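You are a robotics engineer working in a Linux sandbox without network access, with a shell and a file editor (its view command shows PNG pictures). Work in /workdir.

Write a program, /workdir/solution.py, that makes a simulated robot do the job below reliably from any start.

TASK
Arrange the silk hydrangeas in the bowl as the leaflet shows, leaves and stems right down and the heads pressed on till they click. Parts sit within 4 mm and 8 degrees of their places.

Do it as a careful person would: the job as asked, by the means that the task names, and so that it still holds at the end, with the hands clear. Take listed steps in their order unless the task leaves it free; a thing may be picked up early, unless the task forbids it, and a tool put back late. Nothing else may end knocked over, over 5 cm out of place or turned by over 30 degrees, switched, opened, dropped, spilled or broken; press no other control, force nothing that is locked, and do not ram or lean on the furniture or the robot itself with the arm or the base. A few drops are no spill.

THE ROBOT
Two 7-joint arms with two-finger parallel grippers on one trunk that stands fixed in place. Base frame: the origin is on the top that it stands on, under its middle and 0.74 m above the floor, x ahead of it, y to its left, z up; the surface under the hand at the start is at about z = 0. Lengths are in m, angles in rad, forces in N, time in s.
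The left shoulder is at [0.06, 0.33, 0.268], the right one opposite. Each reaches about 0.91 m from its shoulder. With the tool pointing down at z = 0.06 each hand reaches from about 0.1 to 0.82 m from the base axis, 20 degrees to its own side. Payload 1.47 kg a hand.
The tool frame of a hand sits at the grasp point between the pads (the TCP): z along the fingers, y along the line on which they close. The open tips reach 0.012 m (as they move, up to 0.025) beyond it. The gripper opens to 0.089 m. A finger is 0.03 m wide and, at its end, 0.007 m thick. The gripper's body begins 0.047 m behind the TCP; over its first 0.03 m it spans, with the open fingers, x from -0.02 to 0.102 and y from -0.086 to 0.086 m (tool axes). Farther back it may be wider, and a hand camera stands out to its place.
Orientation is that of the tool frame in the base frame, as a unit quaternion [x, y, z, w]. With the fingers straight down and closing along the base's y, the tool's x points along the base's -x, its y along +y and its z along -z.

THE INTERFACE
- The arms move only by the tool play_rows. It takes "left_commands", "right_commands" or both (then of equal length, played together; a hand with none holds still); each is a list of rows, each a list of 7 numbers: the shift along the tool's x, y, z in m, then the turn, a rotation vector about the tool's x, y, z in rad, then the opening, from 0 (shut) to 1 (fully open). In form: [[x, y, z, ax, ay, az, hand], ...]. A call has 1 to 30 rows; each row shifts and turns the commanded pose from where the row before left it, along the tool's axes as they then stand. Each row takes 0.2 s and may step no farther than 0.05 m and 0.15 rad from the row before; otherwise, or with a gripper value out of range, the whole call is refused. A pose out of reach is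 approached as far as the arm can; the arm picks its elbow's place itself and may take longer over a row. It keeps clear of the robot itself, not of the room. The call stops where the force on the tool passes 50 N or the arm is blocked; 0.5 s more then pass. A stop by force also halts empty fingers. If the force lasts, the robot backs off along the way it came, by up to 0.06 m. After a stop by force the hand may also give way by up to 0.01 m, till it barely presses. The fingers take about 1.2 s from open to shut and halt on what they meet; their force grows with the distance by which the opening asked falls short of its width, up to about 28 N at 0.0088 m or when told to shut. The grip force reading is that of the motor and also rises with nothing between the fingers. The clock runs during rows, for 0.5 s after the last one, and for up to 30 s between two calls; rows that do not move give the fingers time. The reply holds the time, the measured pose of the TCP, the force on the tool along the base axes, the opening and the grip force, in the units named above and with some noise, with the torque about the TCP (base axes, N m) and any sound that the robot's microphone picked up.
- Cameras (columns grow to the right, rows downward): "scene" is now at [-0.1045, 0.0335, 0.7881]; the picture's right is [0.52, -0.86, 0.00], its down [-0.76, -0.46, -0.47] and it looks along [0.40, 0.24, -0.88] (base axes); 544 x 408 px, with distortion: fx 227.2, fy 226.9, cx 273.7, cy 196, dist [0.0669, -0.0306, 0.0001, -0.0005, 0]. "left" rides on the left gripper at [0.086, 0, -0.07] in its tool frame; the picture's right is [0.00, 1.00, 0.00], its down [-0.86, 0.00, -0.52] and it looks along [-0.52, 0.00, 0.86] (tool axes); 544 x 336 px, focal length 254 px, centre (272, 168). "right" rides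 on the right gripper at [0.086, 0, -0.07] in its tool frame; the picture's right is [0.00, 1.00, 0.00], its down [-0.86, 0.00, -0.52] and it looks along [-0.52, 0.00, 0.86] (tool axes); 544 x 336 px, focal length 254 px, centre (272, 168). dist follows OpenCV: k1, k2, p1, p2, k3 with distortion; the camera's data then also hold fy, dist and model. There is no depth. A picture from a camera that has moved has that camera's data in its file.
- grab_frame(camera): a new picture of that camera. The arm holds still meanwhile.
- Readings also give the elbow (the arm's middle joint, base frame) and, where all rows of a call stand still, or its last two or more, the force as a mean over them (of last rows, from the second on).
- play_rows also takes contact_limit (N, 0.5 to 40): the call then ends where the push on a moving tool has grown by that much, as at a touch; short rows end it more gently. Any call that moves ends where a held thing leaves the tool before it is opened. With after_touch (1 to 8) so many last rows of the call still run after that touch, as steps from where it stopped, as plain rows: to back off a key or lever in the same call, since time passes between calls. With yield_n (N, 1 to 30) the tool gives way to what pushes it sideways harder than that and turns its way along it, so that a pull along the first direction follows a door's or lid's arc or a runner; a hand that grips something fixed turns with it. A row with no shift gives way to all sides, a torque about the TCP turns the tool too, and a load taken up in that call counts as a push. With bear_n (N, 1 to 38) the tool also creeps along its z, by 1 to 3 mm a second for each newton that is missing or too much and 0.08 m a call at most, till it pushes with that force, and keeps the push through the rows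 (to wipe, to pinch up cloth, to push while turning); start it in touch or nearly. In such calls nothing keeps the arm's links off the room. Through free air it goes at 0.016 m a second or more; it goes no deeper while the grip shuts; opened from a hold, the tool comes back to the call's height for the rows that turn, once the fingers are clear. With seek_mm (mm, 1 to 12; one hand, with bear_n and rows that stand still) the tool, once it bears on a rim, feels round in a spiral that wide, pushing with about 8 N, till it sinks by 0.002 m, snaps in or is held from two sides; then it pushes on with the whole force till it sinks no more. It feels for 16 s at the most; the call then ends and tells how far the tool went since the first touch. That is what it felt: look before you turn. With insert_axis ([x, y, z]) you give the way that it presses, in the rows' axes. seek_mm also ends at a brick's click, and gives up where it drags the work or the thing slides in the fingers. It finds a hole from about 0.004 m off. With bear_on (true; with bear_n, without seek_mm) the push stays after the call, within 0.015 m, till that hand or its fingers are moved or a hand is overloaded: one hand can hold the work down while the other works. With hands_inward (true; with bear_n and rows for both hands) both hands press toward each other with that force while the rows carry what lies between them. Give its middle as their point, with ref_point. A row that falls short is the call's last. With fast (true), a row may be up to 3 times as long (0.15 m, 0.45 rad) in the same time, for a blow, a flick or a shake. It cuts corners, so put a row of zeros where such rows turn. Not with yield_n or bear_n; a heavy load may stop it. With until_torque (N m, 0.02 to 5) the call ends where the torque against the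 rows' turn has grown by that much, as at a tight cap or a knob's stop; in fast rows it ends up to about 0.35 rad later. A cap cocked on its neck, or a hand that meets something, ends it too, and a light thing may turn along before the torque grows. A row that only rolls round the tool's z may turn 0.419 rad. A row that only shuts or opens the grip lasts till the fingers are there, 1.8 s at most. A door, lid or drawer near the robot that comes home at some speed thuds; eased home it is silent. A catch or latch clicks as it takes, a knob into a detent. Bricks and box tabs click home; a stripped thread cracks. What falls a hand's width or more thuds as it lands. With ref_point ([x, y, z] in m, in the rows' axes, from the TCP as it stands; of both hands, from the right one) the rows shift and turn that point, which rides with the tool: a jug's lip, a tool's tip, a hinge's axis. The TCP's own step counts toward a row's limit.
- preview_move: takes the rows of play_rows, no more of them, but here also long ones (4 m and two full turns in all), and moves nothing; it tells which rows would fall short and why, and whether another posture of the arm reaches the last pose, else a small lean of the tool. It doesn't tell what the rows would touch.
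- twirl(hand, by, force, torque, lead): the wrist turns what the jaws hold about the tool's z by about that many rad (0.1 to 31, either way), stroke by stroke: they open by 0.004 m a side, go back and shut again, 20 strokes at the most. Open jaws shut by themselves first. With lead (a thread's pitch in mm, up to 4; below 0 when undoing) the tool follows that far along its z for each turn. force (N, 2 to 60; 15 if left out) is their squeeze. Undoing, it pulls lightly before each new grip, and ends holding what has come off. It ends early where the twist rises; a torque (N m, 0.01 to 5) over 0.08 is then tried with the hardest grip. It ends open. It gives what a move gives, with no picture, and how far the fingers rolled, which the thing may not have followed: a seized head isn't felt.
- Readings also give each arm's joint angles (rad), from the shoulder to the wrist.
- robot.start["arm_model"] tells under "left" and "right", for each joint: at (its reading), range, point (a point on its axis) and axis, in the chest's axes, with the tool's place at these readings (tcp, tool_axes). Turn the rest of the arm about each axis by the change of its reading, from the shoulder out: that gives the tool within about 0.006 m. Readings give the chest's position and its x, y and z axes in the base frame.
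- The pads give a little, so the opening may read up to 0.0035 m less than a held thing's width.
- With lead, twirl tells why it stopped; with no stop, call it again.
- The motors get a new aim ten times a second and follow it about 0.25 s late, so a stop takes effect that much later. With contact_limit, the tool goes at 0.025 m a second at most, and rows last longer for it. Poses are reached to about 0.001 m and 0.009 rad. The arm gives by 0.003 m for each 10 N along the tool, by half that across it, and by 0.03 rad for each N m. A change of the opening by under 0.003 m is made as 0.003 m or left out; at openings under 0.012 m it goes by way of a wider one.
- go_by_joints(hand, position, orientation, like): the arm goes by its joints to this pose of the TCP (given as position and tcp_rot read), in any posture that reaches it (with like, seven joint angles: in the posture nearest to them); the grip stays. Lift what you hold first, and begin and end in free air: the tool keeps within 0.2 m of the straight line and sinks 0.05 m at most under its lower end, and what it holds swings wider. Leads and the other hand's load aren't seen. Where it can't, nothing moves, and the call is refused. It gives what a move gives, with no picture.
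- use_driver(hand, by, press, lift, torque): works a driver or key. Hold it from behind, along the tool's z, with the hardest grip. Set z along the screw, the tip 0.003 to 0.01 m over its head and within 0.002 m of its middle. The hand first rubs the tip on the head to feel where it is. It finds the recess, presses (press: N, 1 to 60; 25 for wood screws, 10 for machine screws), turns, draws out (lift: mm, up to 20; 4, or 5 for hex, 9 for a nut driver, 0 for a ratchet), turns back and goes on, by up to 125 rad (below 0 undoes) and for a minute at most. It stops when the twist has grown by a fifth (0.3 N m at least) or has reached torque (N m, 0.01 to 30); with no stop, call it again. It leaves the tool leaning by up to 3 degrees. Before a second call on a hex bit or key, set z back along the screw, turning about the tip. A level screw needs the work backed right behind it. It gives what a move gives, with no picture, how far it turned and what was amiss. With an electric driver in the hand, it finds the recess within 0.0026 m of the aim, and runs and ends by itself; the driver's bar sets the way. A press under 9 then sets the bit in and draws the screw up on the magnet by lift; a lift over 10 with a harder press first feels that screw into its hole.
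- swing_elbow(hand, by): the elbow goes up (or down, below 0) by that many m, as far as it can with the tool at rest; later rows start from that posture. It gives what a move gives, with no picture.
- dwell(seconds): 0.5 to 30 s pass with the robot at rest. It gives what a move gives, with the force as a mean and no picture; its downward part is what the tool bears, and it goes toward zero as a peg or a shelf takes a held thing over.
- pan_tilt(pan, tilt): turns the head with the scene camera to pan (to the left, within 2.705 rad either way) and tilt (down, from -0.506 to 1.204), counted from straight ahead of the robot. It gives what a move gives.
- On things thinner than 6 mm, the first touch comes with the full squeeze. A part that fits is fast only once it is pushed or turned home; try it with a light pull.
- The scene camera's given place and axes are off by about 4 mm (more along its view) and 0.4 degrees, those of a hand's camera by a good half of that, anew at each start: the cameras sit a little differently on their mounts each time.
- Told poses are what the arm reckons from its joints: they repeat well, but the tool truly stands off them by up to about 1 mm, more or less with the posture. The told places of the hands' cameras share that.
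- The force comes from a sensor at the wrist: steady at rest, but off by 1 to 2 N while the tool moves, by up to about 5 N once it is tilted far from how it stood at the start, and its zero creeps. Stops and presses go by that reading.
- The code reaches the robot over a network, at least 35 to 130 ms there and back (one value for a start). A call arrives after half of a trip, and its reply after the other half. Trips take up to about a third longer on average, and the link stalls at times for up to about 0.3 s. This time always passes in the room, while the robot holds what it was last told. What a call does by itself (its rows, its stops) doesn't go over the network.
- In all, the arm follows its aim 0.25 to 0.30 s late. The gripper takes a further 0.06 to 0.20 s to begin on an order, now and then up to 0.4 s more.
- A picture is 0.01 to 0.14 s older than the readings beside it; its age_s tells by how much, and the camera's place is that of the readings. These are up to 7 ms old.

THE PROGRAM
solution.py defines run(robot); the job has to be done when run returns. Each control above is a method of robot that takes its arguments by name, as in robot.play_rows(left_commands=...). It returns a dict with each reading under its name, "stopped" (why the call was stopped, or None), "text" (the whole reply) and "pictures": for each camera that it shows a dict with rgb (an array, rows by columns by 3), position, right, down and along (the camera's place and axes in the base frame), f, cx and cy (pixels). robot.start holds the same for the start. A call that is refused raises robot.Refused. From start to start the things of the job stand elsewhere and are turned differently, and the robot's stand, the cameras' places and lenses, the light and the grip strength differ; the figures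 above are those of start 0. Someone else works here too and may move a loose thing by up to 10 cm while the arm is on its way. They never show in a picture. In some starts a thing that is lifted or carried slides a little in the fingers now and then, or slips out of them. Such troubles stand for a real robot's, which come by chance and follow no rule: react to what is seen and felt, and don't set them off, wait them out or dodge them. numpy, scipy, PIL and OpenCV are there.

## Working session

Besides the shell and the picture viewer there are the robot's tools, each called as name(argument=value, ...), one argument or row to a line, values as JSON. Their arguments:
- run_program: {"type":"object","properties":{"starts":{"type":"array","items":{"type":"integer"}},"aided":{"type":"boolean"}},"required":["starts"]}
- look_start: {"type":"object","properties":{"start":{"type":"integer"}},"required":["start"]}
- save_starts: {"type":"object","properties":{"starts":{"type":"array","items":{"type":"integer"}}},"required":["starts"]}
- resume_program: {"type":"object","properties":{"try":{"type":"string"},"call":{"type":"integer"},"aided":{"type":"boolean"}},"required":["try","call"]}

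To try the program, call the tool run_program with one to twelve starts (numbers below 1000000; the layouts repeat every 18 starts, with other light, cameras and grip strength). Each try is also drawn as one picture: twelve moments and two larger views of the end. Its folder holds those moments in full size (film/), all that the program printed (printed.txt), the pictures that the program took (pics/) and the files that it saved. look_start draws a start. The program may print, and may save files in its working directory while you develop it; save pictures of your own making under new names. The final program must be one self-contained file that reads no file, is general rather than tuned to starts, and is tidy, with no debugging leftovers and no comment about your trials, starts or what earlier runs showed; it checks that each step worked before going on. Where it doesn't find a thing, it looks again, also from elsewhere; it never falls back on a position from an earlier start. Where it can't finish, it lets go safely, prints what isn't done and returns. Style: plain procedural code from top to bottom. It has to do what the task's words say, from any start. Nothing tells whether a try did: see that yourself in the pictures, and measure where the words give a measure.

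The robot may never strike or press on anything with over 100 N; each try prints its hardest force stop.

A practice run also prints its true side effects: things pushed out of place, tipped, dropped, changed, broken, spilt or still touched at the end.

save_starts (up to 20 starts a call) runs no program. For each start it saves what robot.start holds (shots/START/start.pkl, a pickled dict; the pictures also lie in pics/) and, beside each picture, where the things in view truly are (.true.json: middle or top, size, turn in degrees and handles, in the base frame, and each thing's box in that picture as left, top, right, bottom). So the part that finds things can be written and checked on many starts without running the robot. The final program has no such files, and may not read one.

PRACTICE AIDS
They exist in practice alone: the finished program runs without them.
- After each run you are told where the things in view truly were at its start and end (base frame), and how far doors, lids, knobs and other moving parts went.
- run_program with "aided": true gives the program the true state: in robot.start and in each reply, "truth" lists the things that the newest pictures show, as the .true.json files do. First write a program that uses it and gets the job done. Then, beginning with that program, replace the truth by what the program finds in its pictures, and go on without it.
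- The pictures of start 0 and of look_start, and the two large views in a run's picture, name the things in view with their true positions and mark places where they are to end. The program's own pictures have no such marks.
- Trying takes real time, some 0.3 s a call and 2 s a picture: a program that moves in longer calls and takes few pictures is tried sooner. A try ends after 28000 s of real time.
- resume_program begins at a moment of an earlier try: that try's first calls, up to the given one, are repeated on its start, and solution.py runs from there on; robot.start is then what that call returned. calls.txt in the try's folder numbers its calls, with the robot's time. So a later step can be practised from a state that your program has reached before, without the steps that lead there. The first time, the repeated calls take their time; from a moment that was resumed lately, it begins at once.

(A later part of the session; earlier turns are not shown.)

```bash
cd /workdir; cat src/c_vision.py src/d_search.py
```

```text
# ---------------------------------------------------------------- vision
# A view is a hand camera's picture with the pose of its tool, the hands that may hide things in it, and its lens:
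# what has been learnt of that camera (its mount, its arm's offset and its colour cast).

RAGGEDNESS = 1.6 * MM  # of a head's petals; its outline is matched in steps of this size instead of pixels
FOAM_CHROMA = np.array([-0.11, -0.52])
MOUNT = frame((0.0858, 0, -0.07)) @ turn('y', -31.12) @ turn('z', 90)


def camera(view):
    return view.lens.offset @ view.tool @ view.lens.mount


def project(view, points):
    local = apply(inverse(camera(view)), points)
    return view.f * local[..., :2] / np.maximum(local[..., 2:], 0.005) + view.centre


def colours_at(view, pixels):
    """The picture's colours at these pixel positions; nan outside it."""
    grid = pixels.astype(np.float32).reshape(-1, pixels.shape[-2], 2)
    colours = cv2.remap(view.rgb, grid, None, cv2.INTER_LINEAR).astype(np.float32)
    colours[(abs(grid - view.centre) > view.centre - 1.5).any(-1)] = np.nan
    return colours.reshape(pixels.shape[:-1] + (3,))


def chroma(view, colours):
    """Log ratios red/green and blue/green."""
    return np.log((colours[..., ::2] + 4) / (colours[..., 1:2] + 4)) - view.lens.cast.astype(np.float32)


def likeness(view, colour, colours):
    """How much these colours are the named one: about 1 on the part and 0 beside it."""
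    red, blue = np.moveaxis(chroma(view, colours), -1, 0)
    if colour == 'green':
        return np.clip(-1.5 * red - 0.85 * blue, -0.1, 1.3)
    if colour == 'dark':
        return np.clip(1.5 - colours[..., 1] / 70, 0, 1)
    if colour == 'blue':
        return np.clip((blue - red) / 0.55, 0, 1)
    if colour == 'pink':
        return np.clip((red + 0.7 * blue) / 0.65, 0, 1)
    return np.clip(1.5 - np.hypot(red - 0.02, 0.6 * (blue + 0.1)) / 0.1, 0, 1) * np.clip(colours[..., 1] / 50 - 1, 0, 1)


def colour_map(view, colour):
    return likeness(view, colour, cv2.GaussianBlur(view.rgb.astype(np.float32), (0, 0), 0.6))


def hidden(view, points):
    """Which of these points lie behind a hand."""
    behind = np.zeros(len(points), bool)
    for pose, boxes in view.hands:
        eye, ends = apply(inverse(pose), camera(view)[:3, 3]), apply(inverse(pose), points)
        crossings = (boxes - eye) / (ends - eye + 1e-9)[:, None, None]
        enter, leave = crossings.min(2).max(-1), crossings.max(2).min(-1)
        behind |= ((enter < leave) & (enter > 0) & (enter < 1)).any(1)
    return behind


def find_edges(view, colour, edges, pose, reach):
    """Match an outline to steps of that colour up to reach pixels away.

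    Returns the outline's points in view, their outward directions and places in the picture, and which had a match."""
    eye = apply(inverse(pose), camera(view)[:3, 3])
    facing = np.einsum('nkj,nj->nk', edges[:, 1:], edges[:, 0] - eye)
    outline = np.flatnonzero(facing[:, 0] * facing[:, 1] < 0)
    if colour != 'dark':
        outline = outline[~hidden(view, apply(pose, edges[outline, 0]))]
    points, normals = edges[outline, 0], np.einsum('nk,nkj->nj', abs(facing[outline, ::-1]), edges[outline, 1:])
    outward = unit((normals @ pose[:3, :3].T @ camera(view)[:3, :3])[:, :2])
    pixels = project(view, apply(pose, points))
    if not len(points):
        return points, outward, pixels, np.zeros(0, bool)
    grain = 1 if colour in ('green', 'dark') else max(1, RAGGEDNESS * view.f / np.linalg.norm(eye))
    offsets = np.arange(-2 * reach - 6, 2 * reach + 7) / 2
    lines = pixels[:, None] + grain * offsets[:, None] * outward[:, None]
    along = grain * outward[:, None, ::-1] * (0.7, -0.7)
    colours = (colours_at(view, lines + along) + colours_at(view, lines - along)) / 2
    windows = np.lib.stride_tricks.sliding_window_view(likeness(view, colour, colours), 13, axis=1)
    inside, outside = windows[..., 2:5].mean(-1), windows[..., 8:11].mean(-1)
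    strength = np.nan_to_num((inside - outside) * (inside > 0.35))
    rows, best = np.arange(len(points)), np.argmax(strength * (1 - 0.4 * abs(offsets[6:-6]) / reach), 1)
    colours = np.nan_to_num(colours[rows[:, None], best[:, None] + np.arange(1, 12)])
    inner, outer = colours[:, :2].mean(1), colours[:, -2:].mean(1)
    contrast = inner - outer
    share = np.einsum('nkc,nc->nk', colours[:, 2:-2] - outer[:, None], contrast) / ((contrast ** 2).sum(1)[:, None] + 1)
    offset = offsets[best + 6] + (np.clip(share, 0, 1).sum(1) - 3.5) / 2
    found = (strength[rows, best] > 0.18) & (np.linalg.norm(contrast, axis=1) > 10)
    seen = np.isfinite(windows[:, 2 * reach, 6])
    return points[seen], outward[seen] / grain, (pixels + grain * offset[:, None] * outward)[seen], found[seen]


def misses(view, pose, points, outward, pixels):
    return ((project(view, apply(pose, points)) - pixels) * outward).sum(1)


def fit(pieces, pose, views, slack, about=None, reaches=(6, 4, 2, 2)):
    """Refine a pose until the pieces' outline lies on the edges in the views.

    slack is how far the pose may plausibly be off (mm, degrees), in its own axes or in those of the frame about.
    Returns the pose and its support: the share of the outline that has an edge under it."""
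    prior = pose if about is None else about
    inside, pose, support = inverse(prior) @ pose, prior, 0.0
    pieces = [(colour, moved(inside, edges)) for colour, edges in pieces]
    firmness = np.diag(1 / np.r_[np.multiply(slack[:3], MM), np.radians(slack[3:])] ** 2)
    for reach in reaches:
        slopes, errors, outline = [], [], 0
        for view, (colour, edges) in product(views, pieces):
            points, outward, pixels, found = find_edges(view, colour, edges, pose, reach)
            outline += len(points)
            points, outward, pixels = points[found], outward[found], pixels[found]
            to_camera = inverse(camera(view)) @ pose
            local = apply(to_camera, points)
            pull = np.c_[outward, -(outward * local[:, :2]).sum(1) / local[:, 2]] * view.f / local[:, 2:]
            pull = pull @ to_camera[:3, :3]
            slopes.append(np.c_[pull, np.cross(points, pull)])
            errors.append(misses(view, pose, points, outward, pixels))
        slopes, errors, step = np.vstack(slopes), np.concatenate(errors), np.zeros(6)
        for _ in range(5):
            weights = 0.5 / (1 + ((errors + slopes @ step) / (0.35 * reach)) ** 2) ** 2
            step = -np.linalg.solve(slopes.T * weights @ slopes + firmness,
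                                    slopes.T @ (weights * errors) + firmness @ untwist(inverse(prior) @ pose))
        pose = pose @ twist(step)
        support = np.sum(abs(errors + slopes @ step) < 1.2) / (outline + 8)
    return pose @ inside, support


def level_slice(view, image, corner, step, size):
    """The image laid on a level plane, as a grid indexed [x, y] that starts at corner."""
    local = inverse(camera(view))
    lens = np.array([[view.f, 0, view.centre[0]], [0, view.f, view.centre[1]], [0, 0, 1]])
    warp = lens @ np.c_[local[:3, 1] * step, local[:3, 0] * step, apply(local, corner)]
    return cv2.warpPerspective(image, warp, size[::-1], flags=cv2.INTER_LINEAR | cv2.WARP_INVERSE_MAP, borderValue=np.nan)


def find_foam(views):
    """The most foam-like green disc on the table, and how well it matches."""
    step, corner = 4 * MM, np.array([0.0, -0.6, 0.0])
    disc = (np.hypot(*np.mgrid[-26:27, -26:27]) * step < FOAM_RADIUS).astype(np.float32)
    maps = [colour_map(view, 'green') for view in views]
    grain = (np.indices((200, 360)).sum(0) % 2 * 0.1).astype(np.float32)  # keeps blank areas from matching
    best = (0.0, None)
    for corner[2] in np.arange(0.04, 0.13, 0.004):
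        slices = np.array([level_slice(view, image, corner, step, (200, 360)) for view, image in zip(views, maps)])
        mean = np.nansum(slices, 0) / np.maximum(np.isfinite(slices).sum(0), 1).astype(np.float32)
        _, match, _, (column, row) = cv2.minMaxLoc(cv2.matchTemplate(mean + grain, disc, cv2.TM_CCOEFF_NORMED))
        if match > best[0]:
            best = (match, frame(corner + np.array([row + 26, column + 26, 0]) * step))
    return best[1], best[0]


def balance_colours(view, bowl):
    """Take the camera's colour cast from the foam."""
    pixels = project(view, apply(bowl, np.vstack([ring(60, radius, 0) for radius in (20, 30, 40)])))
    view.lens.cast = view.lens.cast + np.nanmedian(chroma(view, colours_at(view, pixels)), 0) - FOAM_CHROMA


def turn_to_holes(views, bowl):
    """Turn the bowl's pose, by 30 degrees at most, until its holes lie on the dark spots."""
    holes = np.vstack([apply(place, ring(4, 1.5, 0)) for place in SLOTS + HOLES[1:]])
    poses = [bowl @ turn('z', angle) for angle in range(-30, 30)]
    points = np.array([apply(pose, holes) for pose in poses])
    return poses[np.argmin(np.nansum([colours_at(view, project(view, points))[..., 1] for view in views], (0, 2)))]


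def calibrate(views, bowl):
    """Fit the bowl's pose and the cameras' mounts together, to the holes and to each hand's own open fingers.

    The arm of the last view is taken as true. Returns the bowl's pose and the support of the fit."""
    lenses = list({id(view.lens): view.lens for view in views}.values())
    usual = np.tile([2 * MM] * 3 + [0.004] * 3 + [0.6 * MM] * 3, len(lenses))
    usual[-3:] /= 100
    sightings = list(product(views, [('green', HOLE_EDGES), ('dark', finger_edges(FULL_OPENING))]))

    def unpack(x):
        for lens, error in zip(lenses, x[4:].reshape(-1, 9)):
            lens.mount, lens.offset = MOUNT @ twist(error[:6]), frame(error[6:])
        bowl = frame(x[:3]) @ turn('z', np.degrees(x[3]))
        return [bowl if colour == 'green' else view.lens.offset @ view.tool for view, (colour, _) in sightings]

    def residuals(x):
        errors = np.concatenate([misses(view, pose, *match) for (view, _), pose, match in zip(sightings, unpack(x), matches)])
        return np.r_[errors / (1 + (3 * errors / reach) ** 2) ** 0.35 * 0.5, x[4:] / usual]

    x = np.r_[bowl[:3, 3], np.radians(heading(bowl[:3, 0])), np.zeros(len(usual))]
    for reach in (10, 6, 3, 2):
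        found = [find_edges(view, *piece, pose, reach) for (view, piece), pose in zip(sightings, unpack(x))]
        matches = [[column[match[3]] for column in match[:3]] for match in found]
        x = least_squares(residuals, x, x_scale=MM, max_nfev=12).x
    return unpack(x)[0], np.sum(abs(residuals(x)) < 0.4) / (1 + sum(len(match[0]) for match in found))


SURVEY_RADIUS = 0.22
SAFE_HEIGHT = 0.2  # nothing within reach of the work stands higher


def surface(part):
    return apply(part.pose, np.vstack([part.shape.core] + [edges[::2, 0] for _, edges in part.shape.pieces]))


def silhouette(view, points):
    """A mask of the picture that covers these points."""
    mask = np.zeros(view.rgb.shape[:2], np.uint8)
    if apply(inverse(camera(view)), points)[:, 2].min() > 0.005:
        hull = cv2.convexHull(project(view, points).round().astype(np.int32))
        cv2.polylines(cv2.fillConvexPoly(mask, hull, 1), [hull], True, 1, 4)
    return mask > 0


def masked_map(view, colour, bowl):
    """Where the picture has that colour, leaving out the bowl; nan where a hand is in the way."""
    shares = colour_map(view, colour)
    if colour == 'green':
        shares[silhouette(view, apply(bowl, ring(24, FOAM_RADIUS / MM, 0)))] -= 0.5
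    shares = np.clip((shares - 0.3) / 0.3, 0, 1)
    for pose, boxes in view.hands:
        for box in boxes:
            shares[silhouette(view, apply(pose, corners(box)))] = np.nan
    return shares


def explain(views, maps, part):
    """Take the pixels of a known part out of the maps; anything may lie behind it."""
    for view, shares in zip(views, maps):
        shares[silhouette(view, surface(part)) & (shares > 0.2)] = np.nan


def carve(views, maps, centre):
    """A grid of voxels round centre, each with the share of the views whose maps are set there."""
    corner, step, size = np.r_[np.subtract(centre[:2], SURVEY_RADIUS), 0.0], 2.5 * MM, (176, 176)
    layers = []
    for z in np.arange(0, SAFE_HEIGHT, step):
        slices = np.array([level_slice(view, shares, corner + (0, 0, z), step, size) for view, shares in zip(views, maps)])
        layers.append((np.nansum(slices, 0) / np.maximum(np.isfinite(slices).sum(0), 2.5)).astype(np.float32))
    return Record(share=np.stack(layers, -1), corner=corner, step=step)


def filled(volume, points):
    cells = np.rint((points - volume.corner) / volume.step).astype(np.int32)
    inside = np.clip(cells, 0, np.array(volume.share.shape) - 1)
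    return volume.share[inside[..., 0], inside[..., 1], inside[..., 2]] * (cells == inside).all(-1)


def empty_round(volume, part):
    cells = np.argwhere(volume.share > 0.3)
    taken = cKDTree(surface(part)).query(volume.corner + cells * volume.step, distance_upper_bound=7 * MM)[0] < 1
    volume.share[tuple(cells[taken].T)] = 0


def best_poses(volume, shape, random):
    """Poses that put the shape's core in filled voxels and its halo in empty ones: many guesses, the best polished."""
    seeds = volume.corner + np.argwhere(volume.share > 0.6) * volume.step
    if not len(seeds):
        return []
    points = np.vstack([shape.core, shape.halo]) - shape.middle
    weights = np.r_[np.full(len(shape.core), 1 / len(shape.core)), np.full(len(shape.halo), -0.5 / len(shape.halo))]
    freedom = 0 if shape.kind == 'head' else 1

    def score(rotations, places):
        on_its_pin = (rotations[..., 2, 2] < -0.7) & (shape.kind == 'stem')
        return filled(volume, points @ rotations.swapaxes(-1, -2) + places[..., None, :]) @ weights - on_its_pin

    upright = Rotation.from_rotvec(random.normal(0, 0.1, (4000, 3))) * Rotation.from_euler('z', random.uniform(0, 7, (4000, 1)))
    turns = np.vstack([upright.as_rotvec(), Rotation.from_quat(random.normal(size=(6000, 4))).as_rotvec()])
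    rotations, places = Rotation.from_rotvec(freedom * turns).as_matrix(), random.choice(seeds, len(turns))
    scores = score(rotations, places)
    for count, spread in zip((250, 200, 150, 100, 80, 60, 50, 40), np.geomspace(1, 0.15, 8)):
        keep = np.argsort(-scores)[:count]
        nudges = random.normal(0, spread, (count, 24, 6)) * (np.arange(24) > 0)[:, None]
        turns = Rotation.from_rotvec(0.2 * freedom * nudges[..., 3:].reshape(-1, 3)).as_matrix()
        rotations, places = turns.reshape(count, 24, 3, 3) @ rotations[keep, None], places[keep, None] + 5 * MM * nudges[..., :3]
        scores = score(rotations, places)
        best = (np.arange(count), np.argmax(scores, 1))
        rotations, places, scores = rotations[best], places[best], scores[best]
    poses, ends = [], np.array([(0, 0, 0), shape.middle])
    for index in np.argsort(-scores):
        pose = frame(places[index], rotations[index]) @ frame(-shape.middle)
        if scores[index] > 0.4 and all(abs(apply(pose, ends) - apply(other, ends)).max() > 8 * MM for other in poses):
            poses.append(pose)
    return poses[:4]


def turn_to_socket(pose, views):
    """A head's pose, turned about its middle if the views show its green socket well away from where it should be."""
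    middle, ways = apply(pose, WHITE_HEAD.middle), unit(np.random.default_rng(0).normal(size=(1200, 3)))
    points, votes = middle - 23 * MM * ways, np.zeros(len(ways))
    for view in views:
        in_sight = (ways @ unit(camera(view)[:3, 3] - middle) < 0.15) & ~hidden(view, points)
        votes += in_sight * np.nan_to_num(likeness(view, 'green', colours_at(view, project(view, points))) - 0.55)
    scores = np.array([votes[close].mean() for close in cKDTree(ways).query_ball_point(ways, 0.2)])
    way = ways[np.argmax(scores)]
    if scores.max() < 0.2 or scores[ways @ pose[:3, 2] > 0.97].max() > 0.6 * scores.max():
        return pose
    swing = unit(np.cross(pose[:3, 2], way)) * np.radians(lean(pose, way))
    return twist(np.r_[middle, swing]) @ frame(-middle) @ pose


def refit(shape, pose, views, distance, angle):
    """Fit a part that lies free; a head goes by its ball, which has no turn to show."""
    angle = 0.1 if shape.kind == 'head' else angle
    return fit(shape.pieces[:1], pose, views, [distance] * 3 + [angle] * 3, pose @ frame(shape.middle))


def find_parts(views, shape, count, known, bowl, centre):
    """Up to count parts of this shape that the views agree on, besides the known ones."""
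    if count < 1:
        return []
    maps = [masked_map(view, shape.pieces[0][0], bowl) for view in views]
    for part in known:
        explain(views, maps, part)
    random, found, rejected, volume = np.random.default_rng(0), [], [], carve(views, maps, centre)
    while len(found) < count and len(rejected) < 5:
        poses = best_poses(volume, shape, random)
        if not poses:
            break
        pose, support = max((refit(shape, pose, views, 10, 15) for pose in poses), key=lambda result: result[1])
        part = Record(shape=shape, pose=pose, views=views, support=support)
        if support > 0.45 and filled(volume, apply(pose, shape.core)).mean() > 0.4:
            if shape.kind == 'head':
                part.pose = refit(shape, turn_to_socket(pose, views), views, 3, 0)[0]
            found.append(part)
            explain(views, maps, part)
            volume = carve(views, maps, centre)
            for ghost in rejected:
                empty_round(volume, ghost)
        else:
            rejected.append(Record(shape=shape, pose=poses[0]))
            empty_round(volume, rejected[-1])
    return found
```

```bash
cd /workdir; cat src/e_arms.py src/f_grasps.py
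```

```text
# ---------------------------------------------------------------- arms

OTHER = {'left': 'right', 'right': 'left'}
SIDE = {'left': 1, 'right': -1}

rig = Record()  # the robot, its last reply, and for each hand its commanded pose, opening, lens and load


class Trouble(Exception):
    """A step did not work out, and may be tried again."""


class Blocked(Trouble):
    """A hand could not get to where it was sent."""


class GiveUp(Exception):
    """The job cannot be finished."""


def connect(robot):
    rig.robot, rig.reply, rig.model = robot, robot.start, robot.start['arm_model']
    rig.aim = {hand: tool(hand) for hand in OTHER}
    rig.opening = {hand: FULL_OPENING for hand in OTHER}
    rig.lens = {hand: Record(mount=MOUNT, offset=np.eye(4), cast=np.zeros(2)) for hand in OTHER}
    rig.load = {hand: None for hand in OTHER}


def tool(hand):
    return frame(rig.reply[hand + '_position'], Rotation.from_quat(rig.reply[hand + '_tcp_rot']).as_matrix())


def width(hand):
    return rig.reply[hand + '_opening']


def arm_pose(hand, angles):
    """The tool's pose at these joint angles, and its Jacobian."""
    model, pose, axes, points = rig.model[hand], frame(rig.reply['chest position']), [], []
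    for axis, point, angle in zip(np.array(model['axis']), np.array(model['point']), angles - model['at']):
        axes.append(pose[:3, :3] @ axis)
        points.append(apply(pose, point))
        rotation = cv2.Rodrigues(axis * angle)[0]
        pose = pose @ frame(point - rotation @ point, rotation)
    pose = pose @ frame(model['tcp'], np.transpose(model['tool_axes']))
    return pose, np.c_[np.cross(axes, pose[:3, 3] - points), axes].T


def solve_arm(hand, target):
    """Easy joint angles that put the tool at target, or None. The wrist rolls freely at first, then keeps to its range."""
    model = rig.model[hand]
    low, high = np.transpose(model['range']) + np.outer((1, -1), [0.02] * 6 + [0.12])
    angles = np.array([model['axis'][0][2] * np.radians(heading(target[:3, 3] - model['point'][0])), -0.4, 0, 2.4, 0, 1.1, 0])
    pose, jacobian = arm_pose(hand, angles)
    angles[6] = jacobian[3:, 6] @ pose[:3, 2] * np.radians(heading(pose[:3, :3].T @ target[:3, 0]))
    for count in range(24):
        pose, jacobian = arm_pose(hand, angles)
        error = np.r_[target[:3, 3] - pose[:3, 3], untwist(target @ inverse(pose))[3:]]
        limited = (np.arange(7) < 6) | (count > 13)
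        for _ in range(2):
            step = -angles * (0, 0, 0.3, 0, 0.1, 0, 0)
            step += jacobian.T @ np.linalg.solve(jacobian @ jacobian.T + 1e-4 * np.eye(6), error - jacobian @ step)
            jacobian = jacobian * ~(limited & ((angles >= high) & (step > 0) | (angles <= low) & (step < 0)))
        angles = angles + step / max(1, 2 * abs(step).max())
        angles = np.where(limited, np.clip(angles, low, high), (angles + np.pi) % (2 * np.pi) - np.pi)
    fits = np.linalg.norm(error[:3]) < 3 * MM and np.linalg.norm(error[3:]) < 0.02
    return angles if fits and angles[3] > 0.5 and abs(angles[1] * angles[2]) < 0.7 else None


def near(a, b, distance, angle):
    return all(np.less(gap(a, b), (distance, angle)))


def take_reply(reply):
    """Keep a move's reply, and notice if a part has slipped out of the fingers."""
    rig.reply = reply
    for hand, part in rig.load.items():
        told = f'({hand} hand): the held thing left' in reply['text']
        if part and (told or width(hand) < part.grasp.width - 5 * MM):
            rig.aim = {each: tool(each) for each in OTHER}
            lose(hand)


def lose(hand):
    part, rig.load[hand] = rig.load[hand], None
    table.lost_at.append(tool(hand)[:3, 3])
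    raise Trouble(f'the {part.shape.name} slipped out of the {hand} hand')


def play(hand, poses, step=0.048, **limits):
    """Move the tool through these poses along straight lines. Returns whether it got to the last one."""
    path = [rig.aim[hand]]
    for pose in poses:
        start, count = path[-1], int(np.ceil(max(np.divide(gap(path[-1], pose), (step, 8.3))) - 0.02))
        path += [between(start, pose, (index + 1) / count) for index in range(count)]
    rows = [untwist(inverse(a) @ b).tolist() + [rig.opening[hand] / FULL_OPENING] for a, b in zip(path, path[1:])]
    for first in range(0, len(rows), 30):
        take_reply(rig.robot.play_rows(**{hand + '_commands': rows[first:first + 30]}, **limits))
        aim = path[min(first + 30, len(rows))]
        if rig.reply['stopped'] or not near(aim, tool(hand), 3 * MM, 2):
            rig.aim[hand] = tool(hand)
            return False
        rig.aim[hand] = between(aim, tool(hand), 0.4)
    return True


def set_opening(hand, opening):
    """Open or shut the fingers where the hand is, and wait for them."""
    rig.opening[hand] = opening
    rig.reply = rig.robot.play_rows(**{hand + '_commands': [[0, 0, 0, 0, 0, 0, opening / FULL_OPENING]]})


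def open_wide(hand):
    if width(hand) < FULL_OPENING - 3 * MM:
        set_opening(hand, FULL_OPENING)


def headroom(hand, pose):
    """How far the hand and its load are, at this pose, above everything on the table."""
    points = np.vstack([corners(box) for box in hand_boxes(rig.opening[hand])])
    if rig.load[hand]:
        points = np.vstack([points, apply(inverse(rig.load[hand].hold), rig.load[hand].shape.core)])
    return apply(pose, points)[:, 2].min() - SAFE_HEIGHT


def raised(hand, pose):
    return shift(z=max(0, -headroom(hand, pose))) @ pose


def make_way(hand, target, room):
    """Move this hand out sideways if the other one needs the room to work at target."""
    lack = room - SIDE[hand] * (tool(hand)[1, 3] - target[1, 3])
    if lack > 0.02:
        above = raised(hand, rig.aim[hand])
        aside = shift(y=SIDE[hand] * lack) @ above
        if solve_arm(hand, aside) is None or not play(hand, [above, aside]):
            travel(hand, shift(0.35, aside[1, 3], 0.3) @ turn('z', 180) @ DOWN, room=0)


def swing(hand, target, goal):
    """Go by the joints to target, where they stand at goal, high enough to clear everything on the way."""
    angles = np.array(rig.reply[hand + '_joint angles'])
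    start = raised(hand, rig.aim[hand])
    if start[2, 3] - rig.aim[hand][2, 3] > 5 * MM:
        play(hand, [start])
        angles = np.array(rig.reply[hand + '_joint angles'])
    dip = -min(headroom(hand, arm_pose(hand, way)[0]) for way in np.linspace(angles, goal, 9))
    if dip > 0.012:
        play(hand, [shift(z=dip) @ start])
        target = shift(z=dip) @ target
    try:
        take_reply(rig.robot.go_by_joints(hand=hand, position=target[:3, 3].tolist(), like=goal.tolist(),
                                          orientation=Rotation.from_matrix(target[:3, :3]).as_quat().tolist()))
    except rig.robot.Refused:
        return False
    arrived = not rig.reply['stopped'] and near(target, tool(hand), 3 * MM, 2)
    rig.aim[hand] = between(target, tool(hand), 0.4 if arrived else 1)
    return arrived


def travel(hand, target, room=0.22):
    """Go to target over the top of everything, after the other hand has made so much room, or more if need be."""
    above = raised(hand, target)
    goal = solve_arm(hand, above)
    if goal is None:
        raise Blocked(f'the {hand} hand cannot reach that far')
    for attempt in range(4):
        if room:
            make_way(OTHER[hand], target, room + 0.06 * attempt)
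        if attempt == 3:
            play(hand, [raised(hand, rig.aim[hand]), frame((0.38, SIDE[hand] * 0.33, 0.35), rig.aim[hand][:3, :3])])
        start = raised(hand, rig.aim[hand])
        roll = abs(goal[6] - rig.reply[hand + '_joint angles'][6])
        if near(tool(hand), target, 3 * MM, 2):
            return
        if attempt % 2 == 0 and roll < 2 and near(start, above, 1, 45):
            play(hand, [start, above, target])
        elif swing(hand, above, goal):
            play(hand, [target])
        if rig.reply['stopped'] or np.linalg.norm(rig.reply[hand + '_force']) > 12:
            play(hand, [between(tool(hand), start, min(1, 0.03 / (gap(tool(hand), start)[0] + MM)))])
            raise Trouble(f'the {hand} hand met something on its way')
        if near(tool(hand), target, 4 * MM, 2):
            return
    raise Blocked(f'the {hand} hand cannot get there')


def viewpoint(point, distance, bearing, pitch):
    """The tool's pose from which its camera looks at point along that bearing, pitched down by so many degrees."""
    return frame(point) @ turn('z', bearing) @ turn('y', pitch + 90) @ turn('z', 90) @ shift(z=-distance) @ inverse(MOUNT)


def view_of(picture, hand):
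    axes = np.array([picture['right'], picture['down'], picture['along']]).T
    hands = [(rig.lens[each].offset @ tool(each), hand_boxes(width(each))[:8 if each == hand else None]) for each in OTHER]
    return Record(rgb=picture['rgb'], f=picture['f'], centre=np.array([picture['cx'], picture['cy']]), hands=hands,
                  lens=rig.lens[hand], tool=frame(tool(hand)[:3, 3], axes @ MOUNT[:3, :3].T))


def look(hand):
    return view_of(rig.robot.grab_frame(camera=hand)['pictures'][hand], hand)


# ---------------------------------------------------------------- ways to hold a part

EDGEWISE = frame(rotation=[[0, 0, -1], [-1, 0, 0], [0, 1, 0]])  # comes from +x and closes along z
SIDEWAYS = turn('y', -90)  # comes from +x and closes along y


def grasp(place, beyond, width, opening, final=False, cost=0, spare=4):
    """A pinch at place (part frame, tool axes) with the fingertips going beyond it; lengths in mm.

    hold is the tool's pose in the part's frame; a final grasp is one with which the part can be put in.
    It still holds if the fingers stop short by what it has to spare."""
    pinch = shift(z=tip_reach(width * MM) - beyond * MM)
    return Record(hold=place @ inverse(pinch), pinch=pinch, width=width * MM, opening=opening * MM,
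                  final=final, cost=cost, spare=spare * MM)


def leaf_grasps():
    grasps = [grasp(shift(-4 * MM, 0, 34 * MM) @ turn('y', pivot) @ DOWN, 6, 11, 27, True, abs(pivot) / 20)
              for pivot in (0, -10, 10, -20)]
    for along, bearings in ((0.42, (90, -90, 65, -65)), (0.62, (70, -70, 40, -40)), (0.7, (0,))):
        middle = frame(blade_points(along, 0.4) * (1, 0, 1)) @ turn('y', 33 * along - 6)
        grasps += [grasp(middle @ turn('z', bearing) @ shift(x=12 * MM * along / 0.42 if bearing else 0) @ EDGEWISE @ turn('z', roll),
                         8 + 20 * (along - 0.42), 2, 22, cost=along - 0.42, spare=14 if along < 0.5 else 10)
                   for bearing in bearings for roll in (0, 180)]
    return grasps + [grasp(shift(z=8 * MM) @ turn('z', roll), 7, 4 if roll % 180 else 11, 26, cost=0.5) for roll in range(0, 360, 90)]


def stem_grasps(length):
    grasps = [grasp(shift(z=length - 13.5 * MM) @ turn('z', spin) @ DOWN, 15.5, 12, 27, True) for spin in range(0, 360, 30)]
    grasps += [grasp(shift(z=z) @ turn('z', spin) @ SIDEWAYS @ turn('z', roll), 2.5, width, 26, cost=spin % 180 / 200)
               for z, width in ((13 * MM, 7), (length - 12 * MM, 12)) for spin in range(0, 360, 45) for roll in (0, 180)]
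    return grasps + [grasp(shift(z=10 * MM) @ turn('z', roll), 10, 7, 26) for roll in range(0, 360, 90)]


def head_grasps():
    centre = shift(z=25 * MM)
    grasps = [grasp(centre @ turn('z', spin) @ DOWN, 5, 52, 66, True) for spin in range(0, 360, 15)]
    return grasps + [grasp(centre @ turn('z', spin) @ turn('y', tilt) @ DOWN @ turn('z', roll), 5, 52, 70)
                     for spin in range(0, 360, 45) for tilt in (90, 135) for roll in range(0, 360, 90)]


GRASPS = {LEAF.name: leaf_grasps()}
GRASPS.update({stem.name: stem_grasps(stem.length) for stem in (LONG_STEM, SHORT_STEM)})
GRASPS.update({head.name: head_grasps() for head in (WHITE_HEAD, BLUE_HEAD, PINK_HEAD)})


def clearance(pose, opening, points):
    """The least distance from a hand to these points; below zero if one lies inside it."""
    boxes, local = hand_boxes(opening), apply(inverse(pose), points)
    local = local[np.hypot(local[:, 0], local[:, 1]) < 0.14, None]
    outside = np.maximum(boxes[:, 0] - local, local - boxes[:, 1])
    return np.min(np.linalg.norm(np.maximum(outside, 0), axis=-1) + np.minimum(outside.max(-1), 0), initial=0.05)


def hand_points(pose, opening):
    shares = np.indices((3, 3, 4)).reshape(3, -1).T / (2, 2, 3)
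    return apply(pose, np.vstack([low + shares * (high - low) for low, high in hand_boxes(opening)]))


def hands_apart(a, a_opening, b, b_opening):
    return min(clearance(a, a_opening, hand_points(b, b_opening)), clearance(b, b_opening, hand_points(a, a_opening)))


def kept_clear(pose, others, opening):
    """That pose of an open hand, drawn back until it is clear of the other hand at all these poses."""
    while min(hands_apart(pose, FULL_OPENING, other, opening) for other in others) < 20 * MM:
        pose = pose @ shift(z=-10 * MM)
    return pose


def leaves_room(shape, grasp):
    """Whether the other hand can take a final grasp beside this one."""
    return any(hands_apart(grasp.hold, grasp.opening, other.hold, other.opening) > 8 * MM
               for other in GRASPS[shape.name] if other.final)


def meeting_place(holds):
    """A pose for a part, in the air, at which both hands can reach their holds on it; None if there is none."""
    left, right = holds['left'][:3, 2], holds['right'][:3, 2]
    across = unit(right - left)
    up = unit(np.cross(across, np.cross(across, left + right + 0.01 * holds['left'][:3, 0])))
    level = frame(rotation=[np.cross(across, up), across, up]) @ frame(-(holds['left'][:3, 3] + holds['right'][:3, 3]) / 2)
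    for swing in (0, 30, -30, 60, -60, 90, -90, 135, -135, 180):
        for yaw in (0, 25, -25):
            pose = shift(0.38, 0, 0.2) @ turn('z', yaw) @ turn('y', swing) @ level
            for hand in OTHER:
                pose = raised(hand, pose @ holds[hand]) @ inverse(holds[hand])
            if all(lean(pose @ hold) > 75 and solve_arm(hand, pose @ hold) is not None
                   and solve_arm(hand, pose @ hold @ shift(z=-0.08)) is not None for hand, hold in holds.items()):
                return pose
    return None
```

```bash
cd /workdir; cat src/g_table.py src/i_job.py
```

```text
# ---------------------------------------------------------------- what is where

BOWL_BEARINGS = {'left': (295, 200, 100), 'right': (250, 160, 70)}
LEAST_SUPPORT = {'leaf': 0.5, 'stem': 0.2, 'head': 0.35}  # of a seated part in plain view

table = Record()  # the bowl's pose, its seats, the loose parts known, and where picks failed or parts were lost


def leaflet_stages():
    """The seats in the leaflet's order: what goes there, its pose in the bowl, and how deep it goes in."""
    def seats(shape, places, height, depth):
        return [Record(shape=shape, place=place @ shift(z=height * MM), depth=depth * MM,
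                       filled=False, clicked=False, called_off=False, attempts=0) for place in places]

    centre, far, far_left, near_left, nearest, near_right, far_right = HOLES
    return [seats(LEAF, [SLOTS[index] for index in (2, 3, 1, 4, 0, 5)], -20, 20),
            seats(LONG_STEM, [centre], -27.5, 27.5) + seats(SHORT_STEM, HOLES[1:], -27.5, 27.5),
            seats(WHITE_HEAD, [nearest, far_left, far_right], 29.5, 12)
            + seats(BLUE_HEAD, [far, near_left, near_right], 29.5, 12) + seats(PINK_HEAD, [centre], 65.5, 12)]


def seated_parts():
    return [Record(shape=seat.shape, pose=table.bowl @ seat.place) for seat in table.seats if seat.filled]


def holder():
    return next((hand for hand in OTHER if rig.load[hand]), None)


def obstacles(but=None):
    """Points on the bowl and on all parts that stand somewhere."""
    bowl = [ring(60, radius, 0) for radius in (20, 40, 55, 70)] + [ring(90, 86, z) for z in (3, -10, -25)] + [ring(60, 70, -45)]
    return np.vstack([apply(table.bowl, np.vstack(bowl))] + [surface(part) for part in table.loose + seated_parts() if part is not but])


def look_round(hand, centre, distance, bearings):
    """Pictures of centre from several sides; the bearings count from the way that the arm points."""
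    open_wide(hand)
    azimuth = heading(centre - np.array(rig.model[hand]['point'][0]))
    poses = [raised(hand, viewpoint(centre, distance, azimuth + bearing, 58)) for bearing in bearings]
    stops = [(solve_arm(hand, pose), pose) for pose in poses]
    stops = sorted(((angles[6], pose) for angles, pose in stops if angles is not None), key=lambda stop: stop[0],
                   reverse=rig.reply[hand + '_joint angles'][6] > 0)
    views = []
    for _, pose in stops:
        with suppress(Blocked):
            travel(hand, pose, room=0.26 if hand == 'left' else 0.36)
            views.append(look(hand))
    return views


def find_bowl():
    """Find the empty bowl and use it to learn how the hands' cameras sit."""
    for hand, y in (('left', 0.3), ('right', 0.0), ('left', 0.55), ('right', -0.3)):
        bowl, match = find_foam(look_round(hand, np.array([0.35, y, 0.05]), 0.36, [295]))
        if match < 0.5:
            continue
        left, right = (look_round(each, bowl[:3, 3], 0.23, BOWL_BEARINGS[each]) for each in ('left', 'right'))
        bowl, match = find_foam(right + left)
        if match < 0.6 or len(right) < 2 or len(left) < 2:
            continue
        balance_colours(right[0], bowl)
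        balance_colours(left[0], bowl)
        table.bowl, support = calibrate(right + left, turn_to_holes(right + left, bowl))
        if support > 0.6:
            return
    raise GiveUp('the bowl was not found')


def fit_bowl(guess, views, slack, reaches):
    """Fit the bowl, with all that it holds, as it stands on the table."""
    pieces = [('green', np.vstack([HOLE_EDGES, FOAM_EDGES]))]
    for seat in table.seats:
        if seat.filled and seat.shape.kind != 'stem':
            colour, edges = seat.shape.pieces[0]
            pieces.append((colour, moved(seat.place, edges)))
    return fit(pieces, guess, views, (slack, slack, 0.1, 0.1, 0.1, slack), reaches=reaches)


def bowl_in_place(view):
    seen, support = fit_bowl(table.bowl, [view], 1.5, (4, 2))
    return support > 0.35 - 0.009 * len(seated_parts()) and near(seen, table.bowl, 3 * MM, 2)


def sits_in(seat, pose):
    goal, mouth = table.bowl @ seat.place, (0, 0, max(seat.depth, 0.02))
    angle = gap(goal, pose)[1] if seat.shape is LEAF else lean(pose)
    return np.linalg.norm(apply(pose, mouth) - apply(goal, mouth)) < 4 * MM and angle < 7.5


def check_seat(seat, views, in_view=1.0):
    """Take a seat as empty, and as a place to search, unless the views show its part sitting right."""
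    colour, edges = seat.shape.pieces[0]
    goal, buried = table.bowl @ seat.place, 0 if seat.shape.kind == 'head' else seat.depth
    pose, support = fit([(colour, edges[edges[:, 0, 2] > buried])], goal, views,
                        [1.5] * 3 + [3 if buried else 0.1] * 3, goal @ shift(z=buried))
    seat.filled = support > in_view * LEAST_SUPPORT[seat.shape.kind] and sits_in(seat, pose)
    if not seat.filled:
        table.lost_at.append(goal[:3, 3])


def check_bowl():
    """Look at the bowl from all sides, follow it if it has moved, and check the parts in it."""
    hand = 'right' if holder() == 'left' else 'left'
    views = look_round(hand, table.bowl[:3, 3], 0.27, BOWL_BEARINGS[hand])
    if len(views) < 2:
        raise Trouble('the bowl cannot be looked at')
    guesses, (foam, match) = [table.bowl], find_foam(views)
    if match > 0.3:
        guesses.append(turn_to_holes(views, frame((*foam[:2, 3], table.bowl[2, 3]), table.bowl[:3, :3])))
    seen, support = max((fit_bowl(guess, views, 5, (10, 6, 3, 2)) for guess in guesses), key=lambda result: result[1])
    if support < 0.18:
        raise Trouble('the bowl is not to be seen')
    start = table.bowl if near(seen, table.bowl, 2 * MM, 1.5) else seen
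    table.bowl = fit([('green', HOLE_EDGES)], start, views, (0.5, 0.5, 0.1, 0.1, 0.1, 0.5), reaches=(3, 2))[0]
    crowded = any(part.shape.kind == 'head' for part in seated_parts())
    for seat in table.seats:
        if seat.filled and not (crowded and seat.shape.kind == 'stem'):
            check_seat(seat, views, 0.5 if crowded else 1)


def still_there(part, views):
    seen, support = refit(part.shape, part.pose, views, 2, 2)
    return support > 0.3 and near(seen, part.pose, 3 * MM, 4)


def survey(centre):
    """Look at a stretch of the table from all sides and list the loose parts that lie there."""
    hand = 'right' if centre[1] < 0.15 else 'left'
    views = look_round(hand, np.r_[centre[:2], 0.04], 0.31, (45, 135, 225, 315))
    if len(views) < 2:
        return
    table.loose = [part for part in table.loose if still_there(part, views)
                   or abs(apply(part.pose, part.shape.middle) - centre)[:2].max() > SURVEY_RADIUS - 0.04]
    for shape in (LEAF, LONG_STEM, SHORT_STEM, PINK_HEAD, BLUE_HEAD, WHITE_HEAD):
        empty = [seat for seat in table.seats if seat.shape is shape and not seat.filled]
        for part in find_parts(views, shape, len(empty) - len(loose(shape)), table.loose + seated_parts(), table.bowl, centre):
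            seat = next((seat for seat in empty if sits_in(seat, part.pose) and (seat.clicked or shape.kind != 'head')), None)
            if seat:
                seat.filled = True
            else:
                table.loose.append(part)


def loose(shape):
    return [part for part in table.loose if part.shape is shape]


def search(seat):
    """Survey the places where parts were lost, then the likeliest others, until a part for this seat is known."""
    while table.lost_at:
        place = table.lost_at.pop()
        table.lost_at = [other for other in table.lost_at if np.linalg.norm((other - place)[:2]) > 0.1]
        survey(place)
    offsets = [(0.06, -0.32), (0.04, 0.3), (0.03, 0), (0.15, -0.4), (-0.08, -0.3), (0.15, 0.1), (-0.08, 0.4), (0.15, 0.45), (0.05, -0.6)]
    if seat.shape.kind == 'head':
        offsets[:2] = offsets[1::-1]
    while not seat.filled and not loose(seat.shape):
        if not offsets:
            raise GiveUp(f'no loose {seat.shape.name} was found')
        survey(table.bowl[:3, 3] + (*offsets.pop(0), 0))


# ---------------------------------------------------------------- the job

def work_on(seat):
    """One attempt to fill a seat, going on from wherever the last one ended."""
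    if holder() and rig.load[holder()].shape is not seat.shape:
        set_down(holder())
    if not holder():
        search(seat)
        if seat.filled:
            return
        pick_up(seat)
    hand, sides = holder(), 1 if seat.attempts == 1 else 2
    part = rig.load[hand]
    goal = hand == 'left' and part.grasp.final and choose_goal(seat, part.grasp, part.hold)
    if goal:
        view = inspect(hand, shift(z=SAFE_HEIGHT - goal.pose[2, 3]) @ goal.pose @ part.hold, sides)
        goal = choose_goal(seat, part.grasp, part.hold)
    else:
        inspect(hand, shift(0.36, 0.1 * SIDE[hand], SAFE_HEIGHT + 0.04) @ turn('z', 205) @ DOWN, sides)
    if goal:
        put_in(seat, goal.pose, view)
    else:
        hand_over(hand, seat)


def fill(seats):
    """Work on the first empty one of these seats until a look round the bowl shows them all filled."""
    for _ in range(20 * len(seats)):
        seat = next((seat for seat in seats if not seat.filled), None)
        try:
            if seat is None:
                check_bowl()
                if all(seat.filled for seat in seats):
                    return
                continue
            seat.attempts += 1
            if seat.attempts > 16:
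                break
            if seat.attempts % 5 == 0:
                check_bowl()
            work_on(seat)
        except Trouble as trouble:
            print(f'Trying again: {trouble}.')
    raise GiveUp('there were too many failed attempts')


def withdraw():
    """Put down what is still held and take both hands well clear."""
    if holder():
        set_down(holder())
    for hand in OTHER:
        play(hand, [raised(hand, rig.aim[hand])])
        make_way(hand, table.bowl, 0.3)


def run(robot):
    connect(robot)
    stages = leaflet_stages()
    table.seats = sum(stages, [])
    table.bowl, table.loose, table.lost_at, table.failed_picks = shift(0.3), [], [], []
    try:
        find_bowl()
        for count in range(len(stages)):
            fill(sum(stages[:count + 1], []))
    except (Trouble, GiveUp) as reason:
        print(f'Giving up: {reason}.')
    try:
        withdraw()
    except Trouble as trouble:
        print(f'Could not withdraw: {trouble}.')
    undone = [seat.shape.name for seat in table.seats if not seat.filled]
    print('Not in place: ' + ', '.join(undone) + '.' if undone else 'The arrangement is complete.')
```

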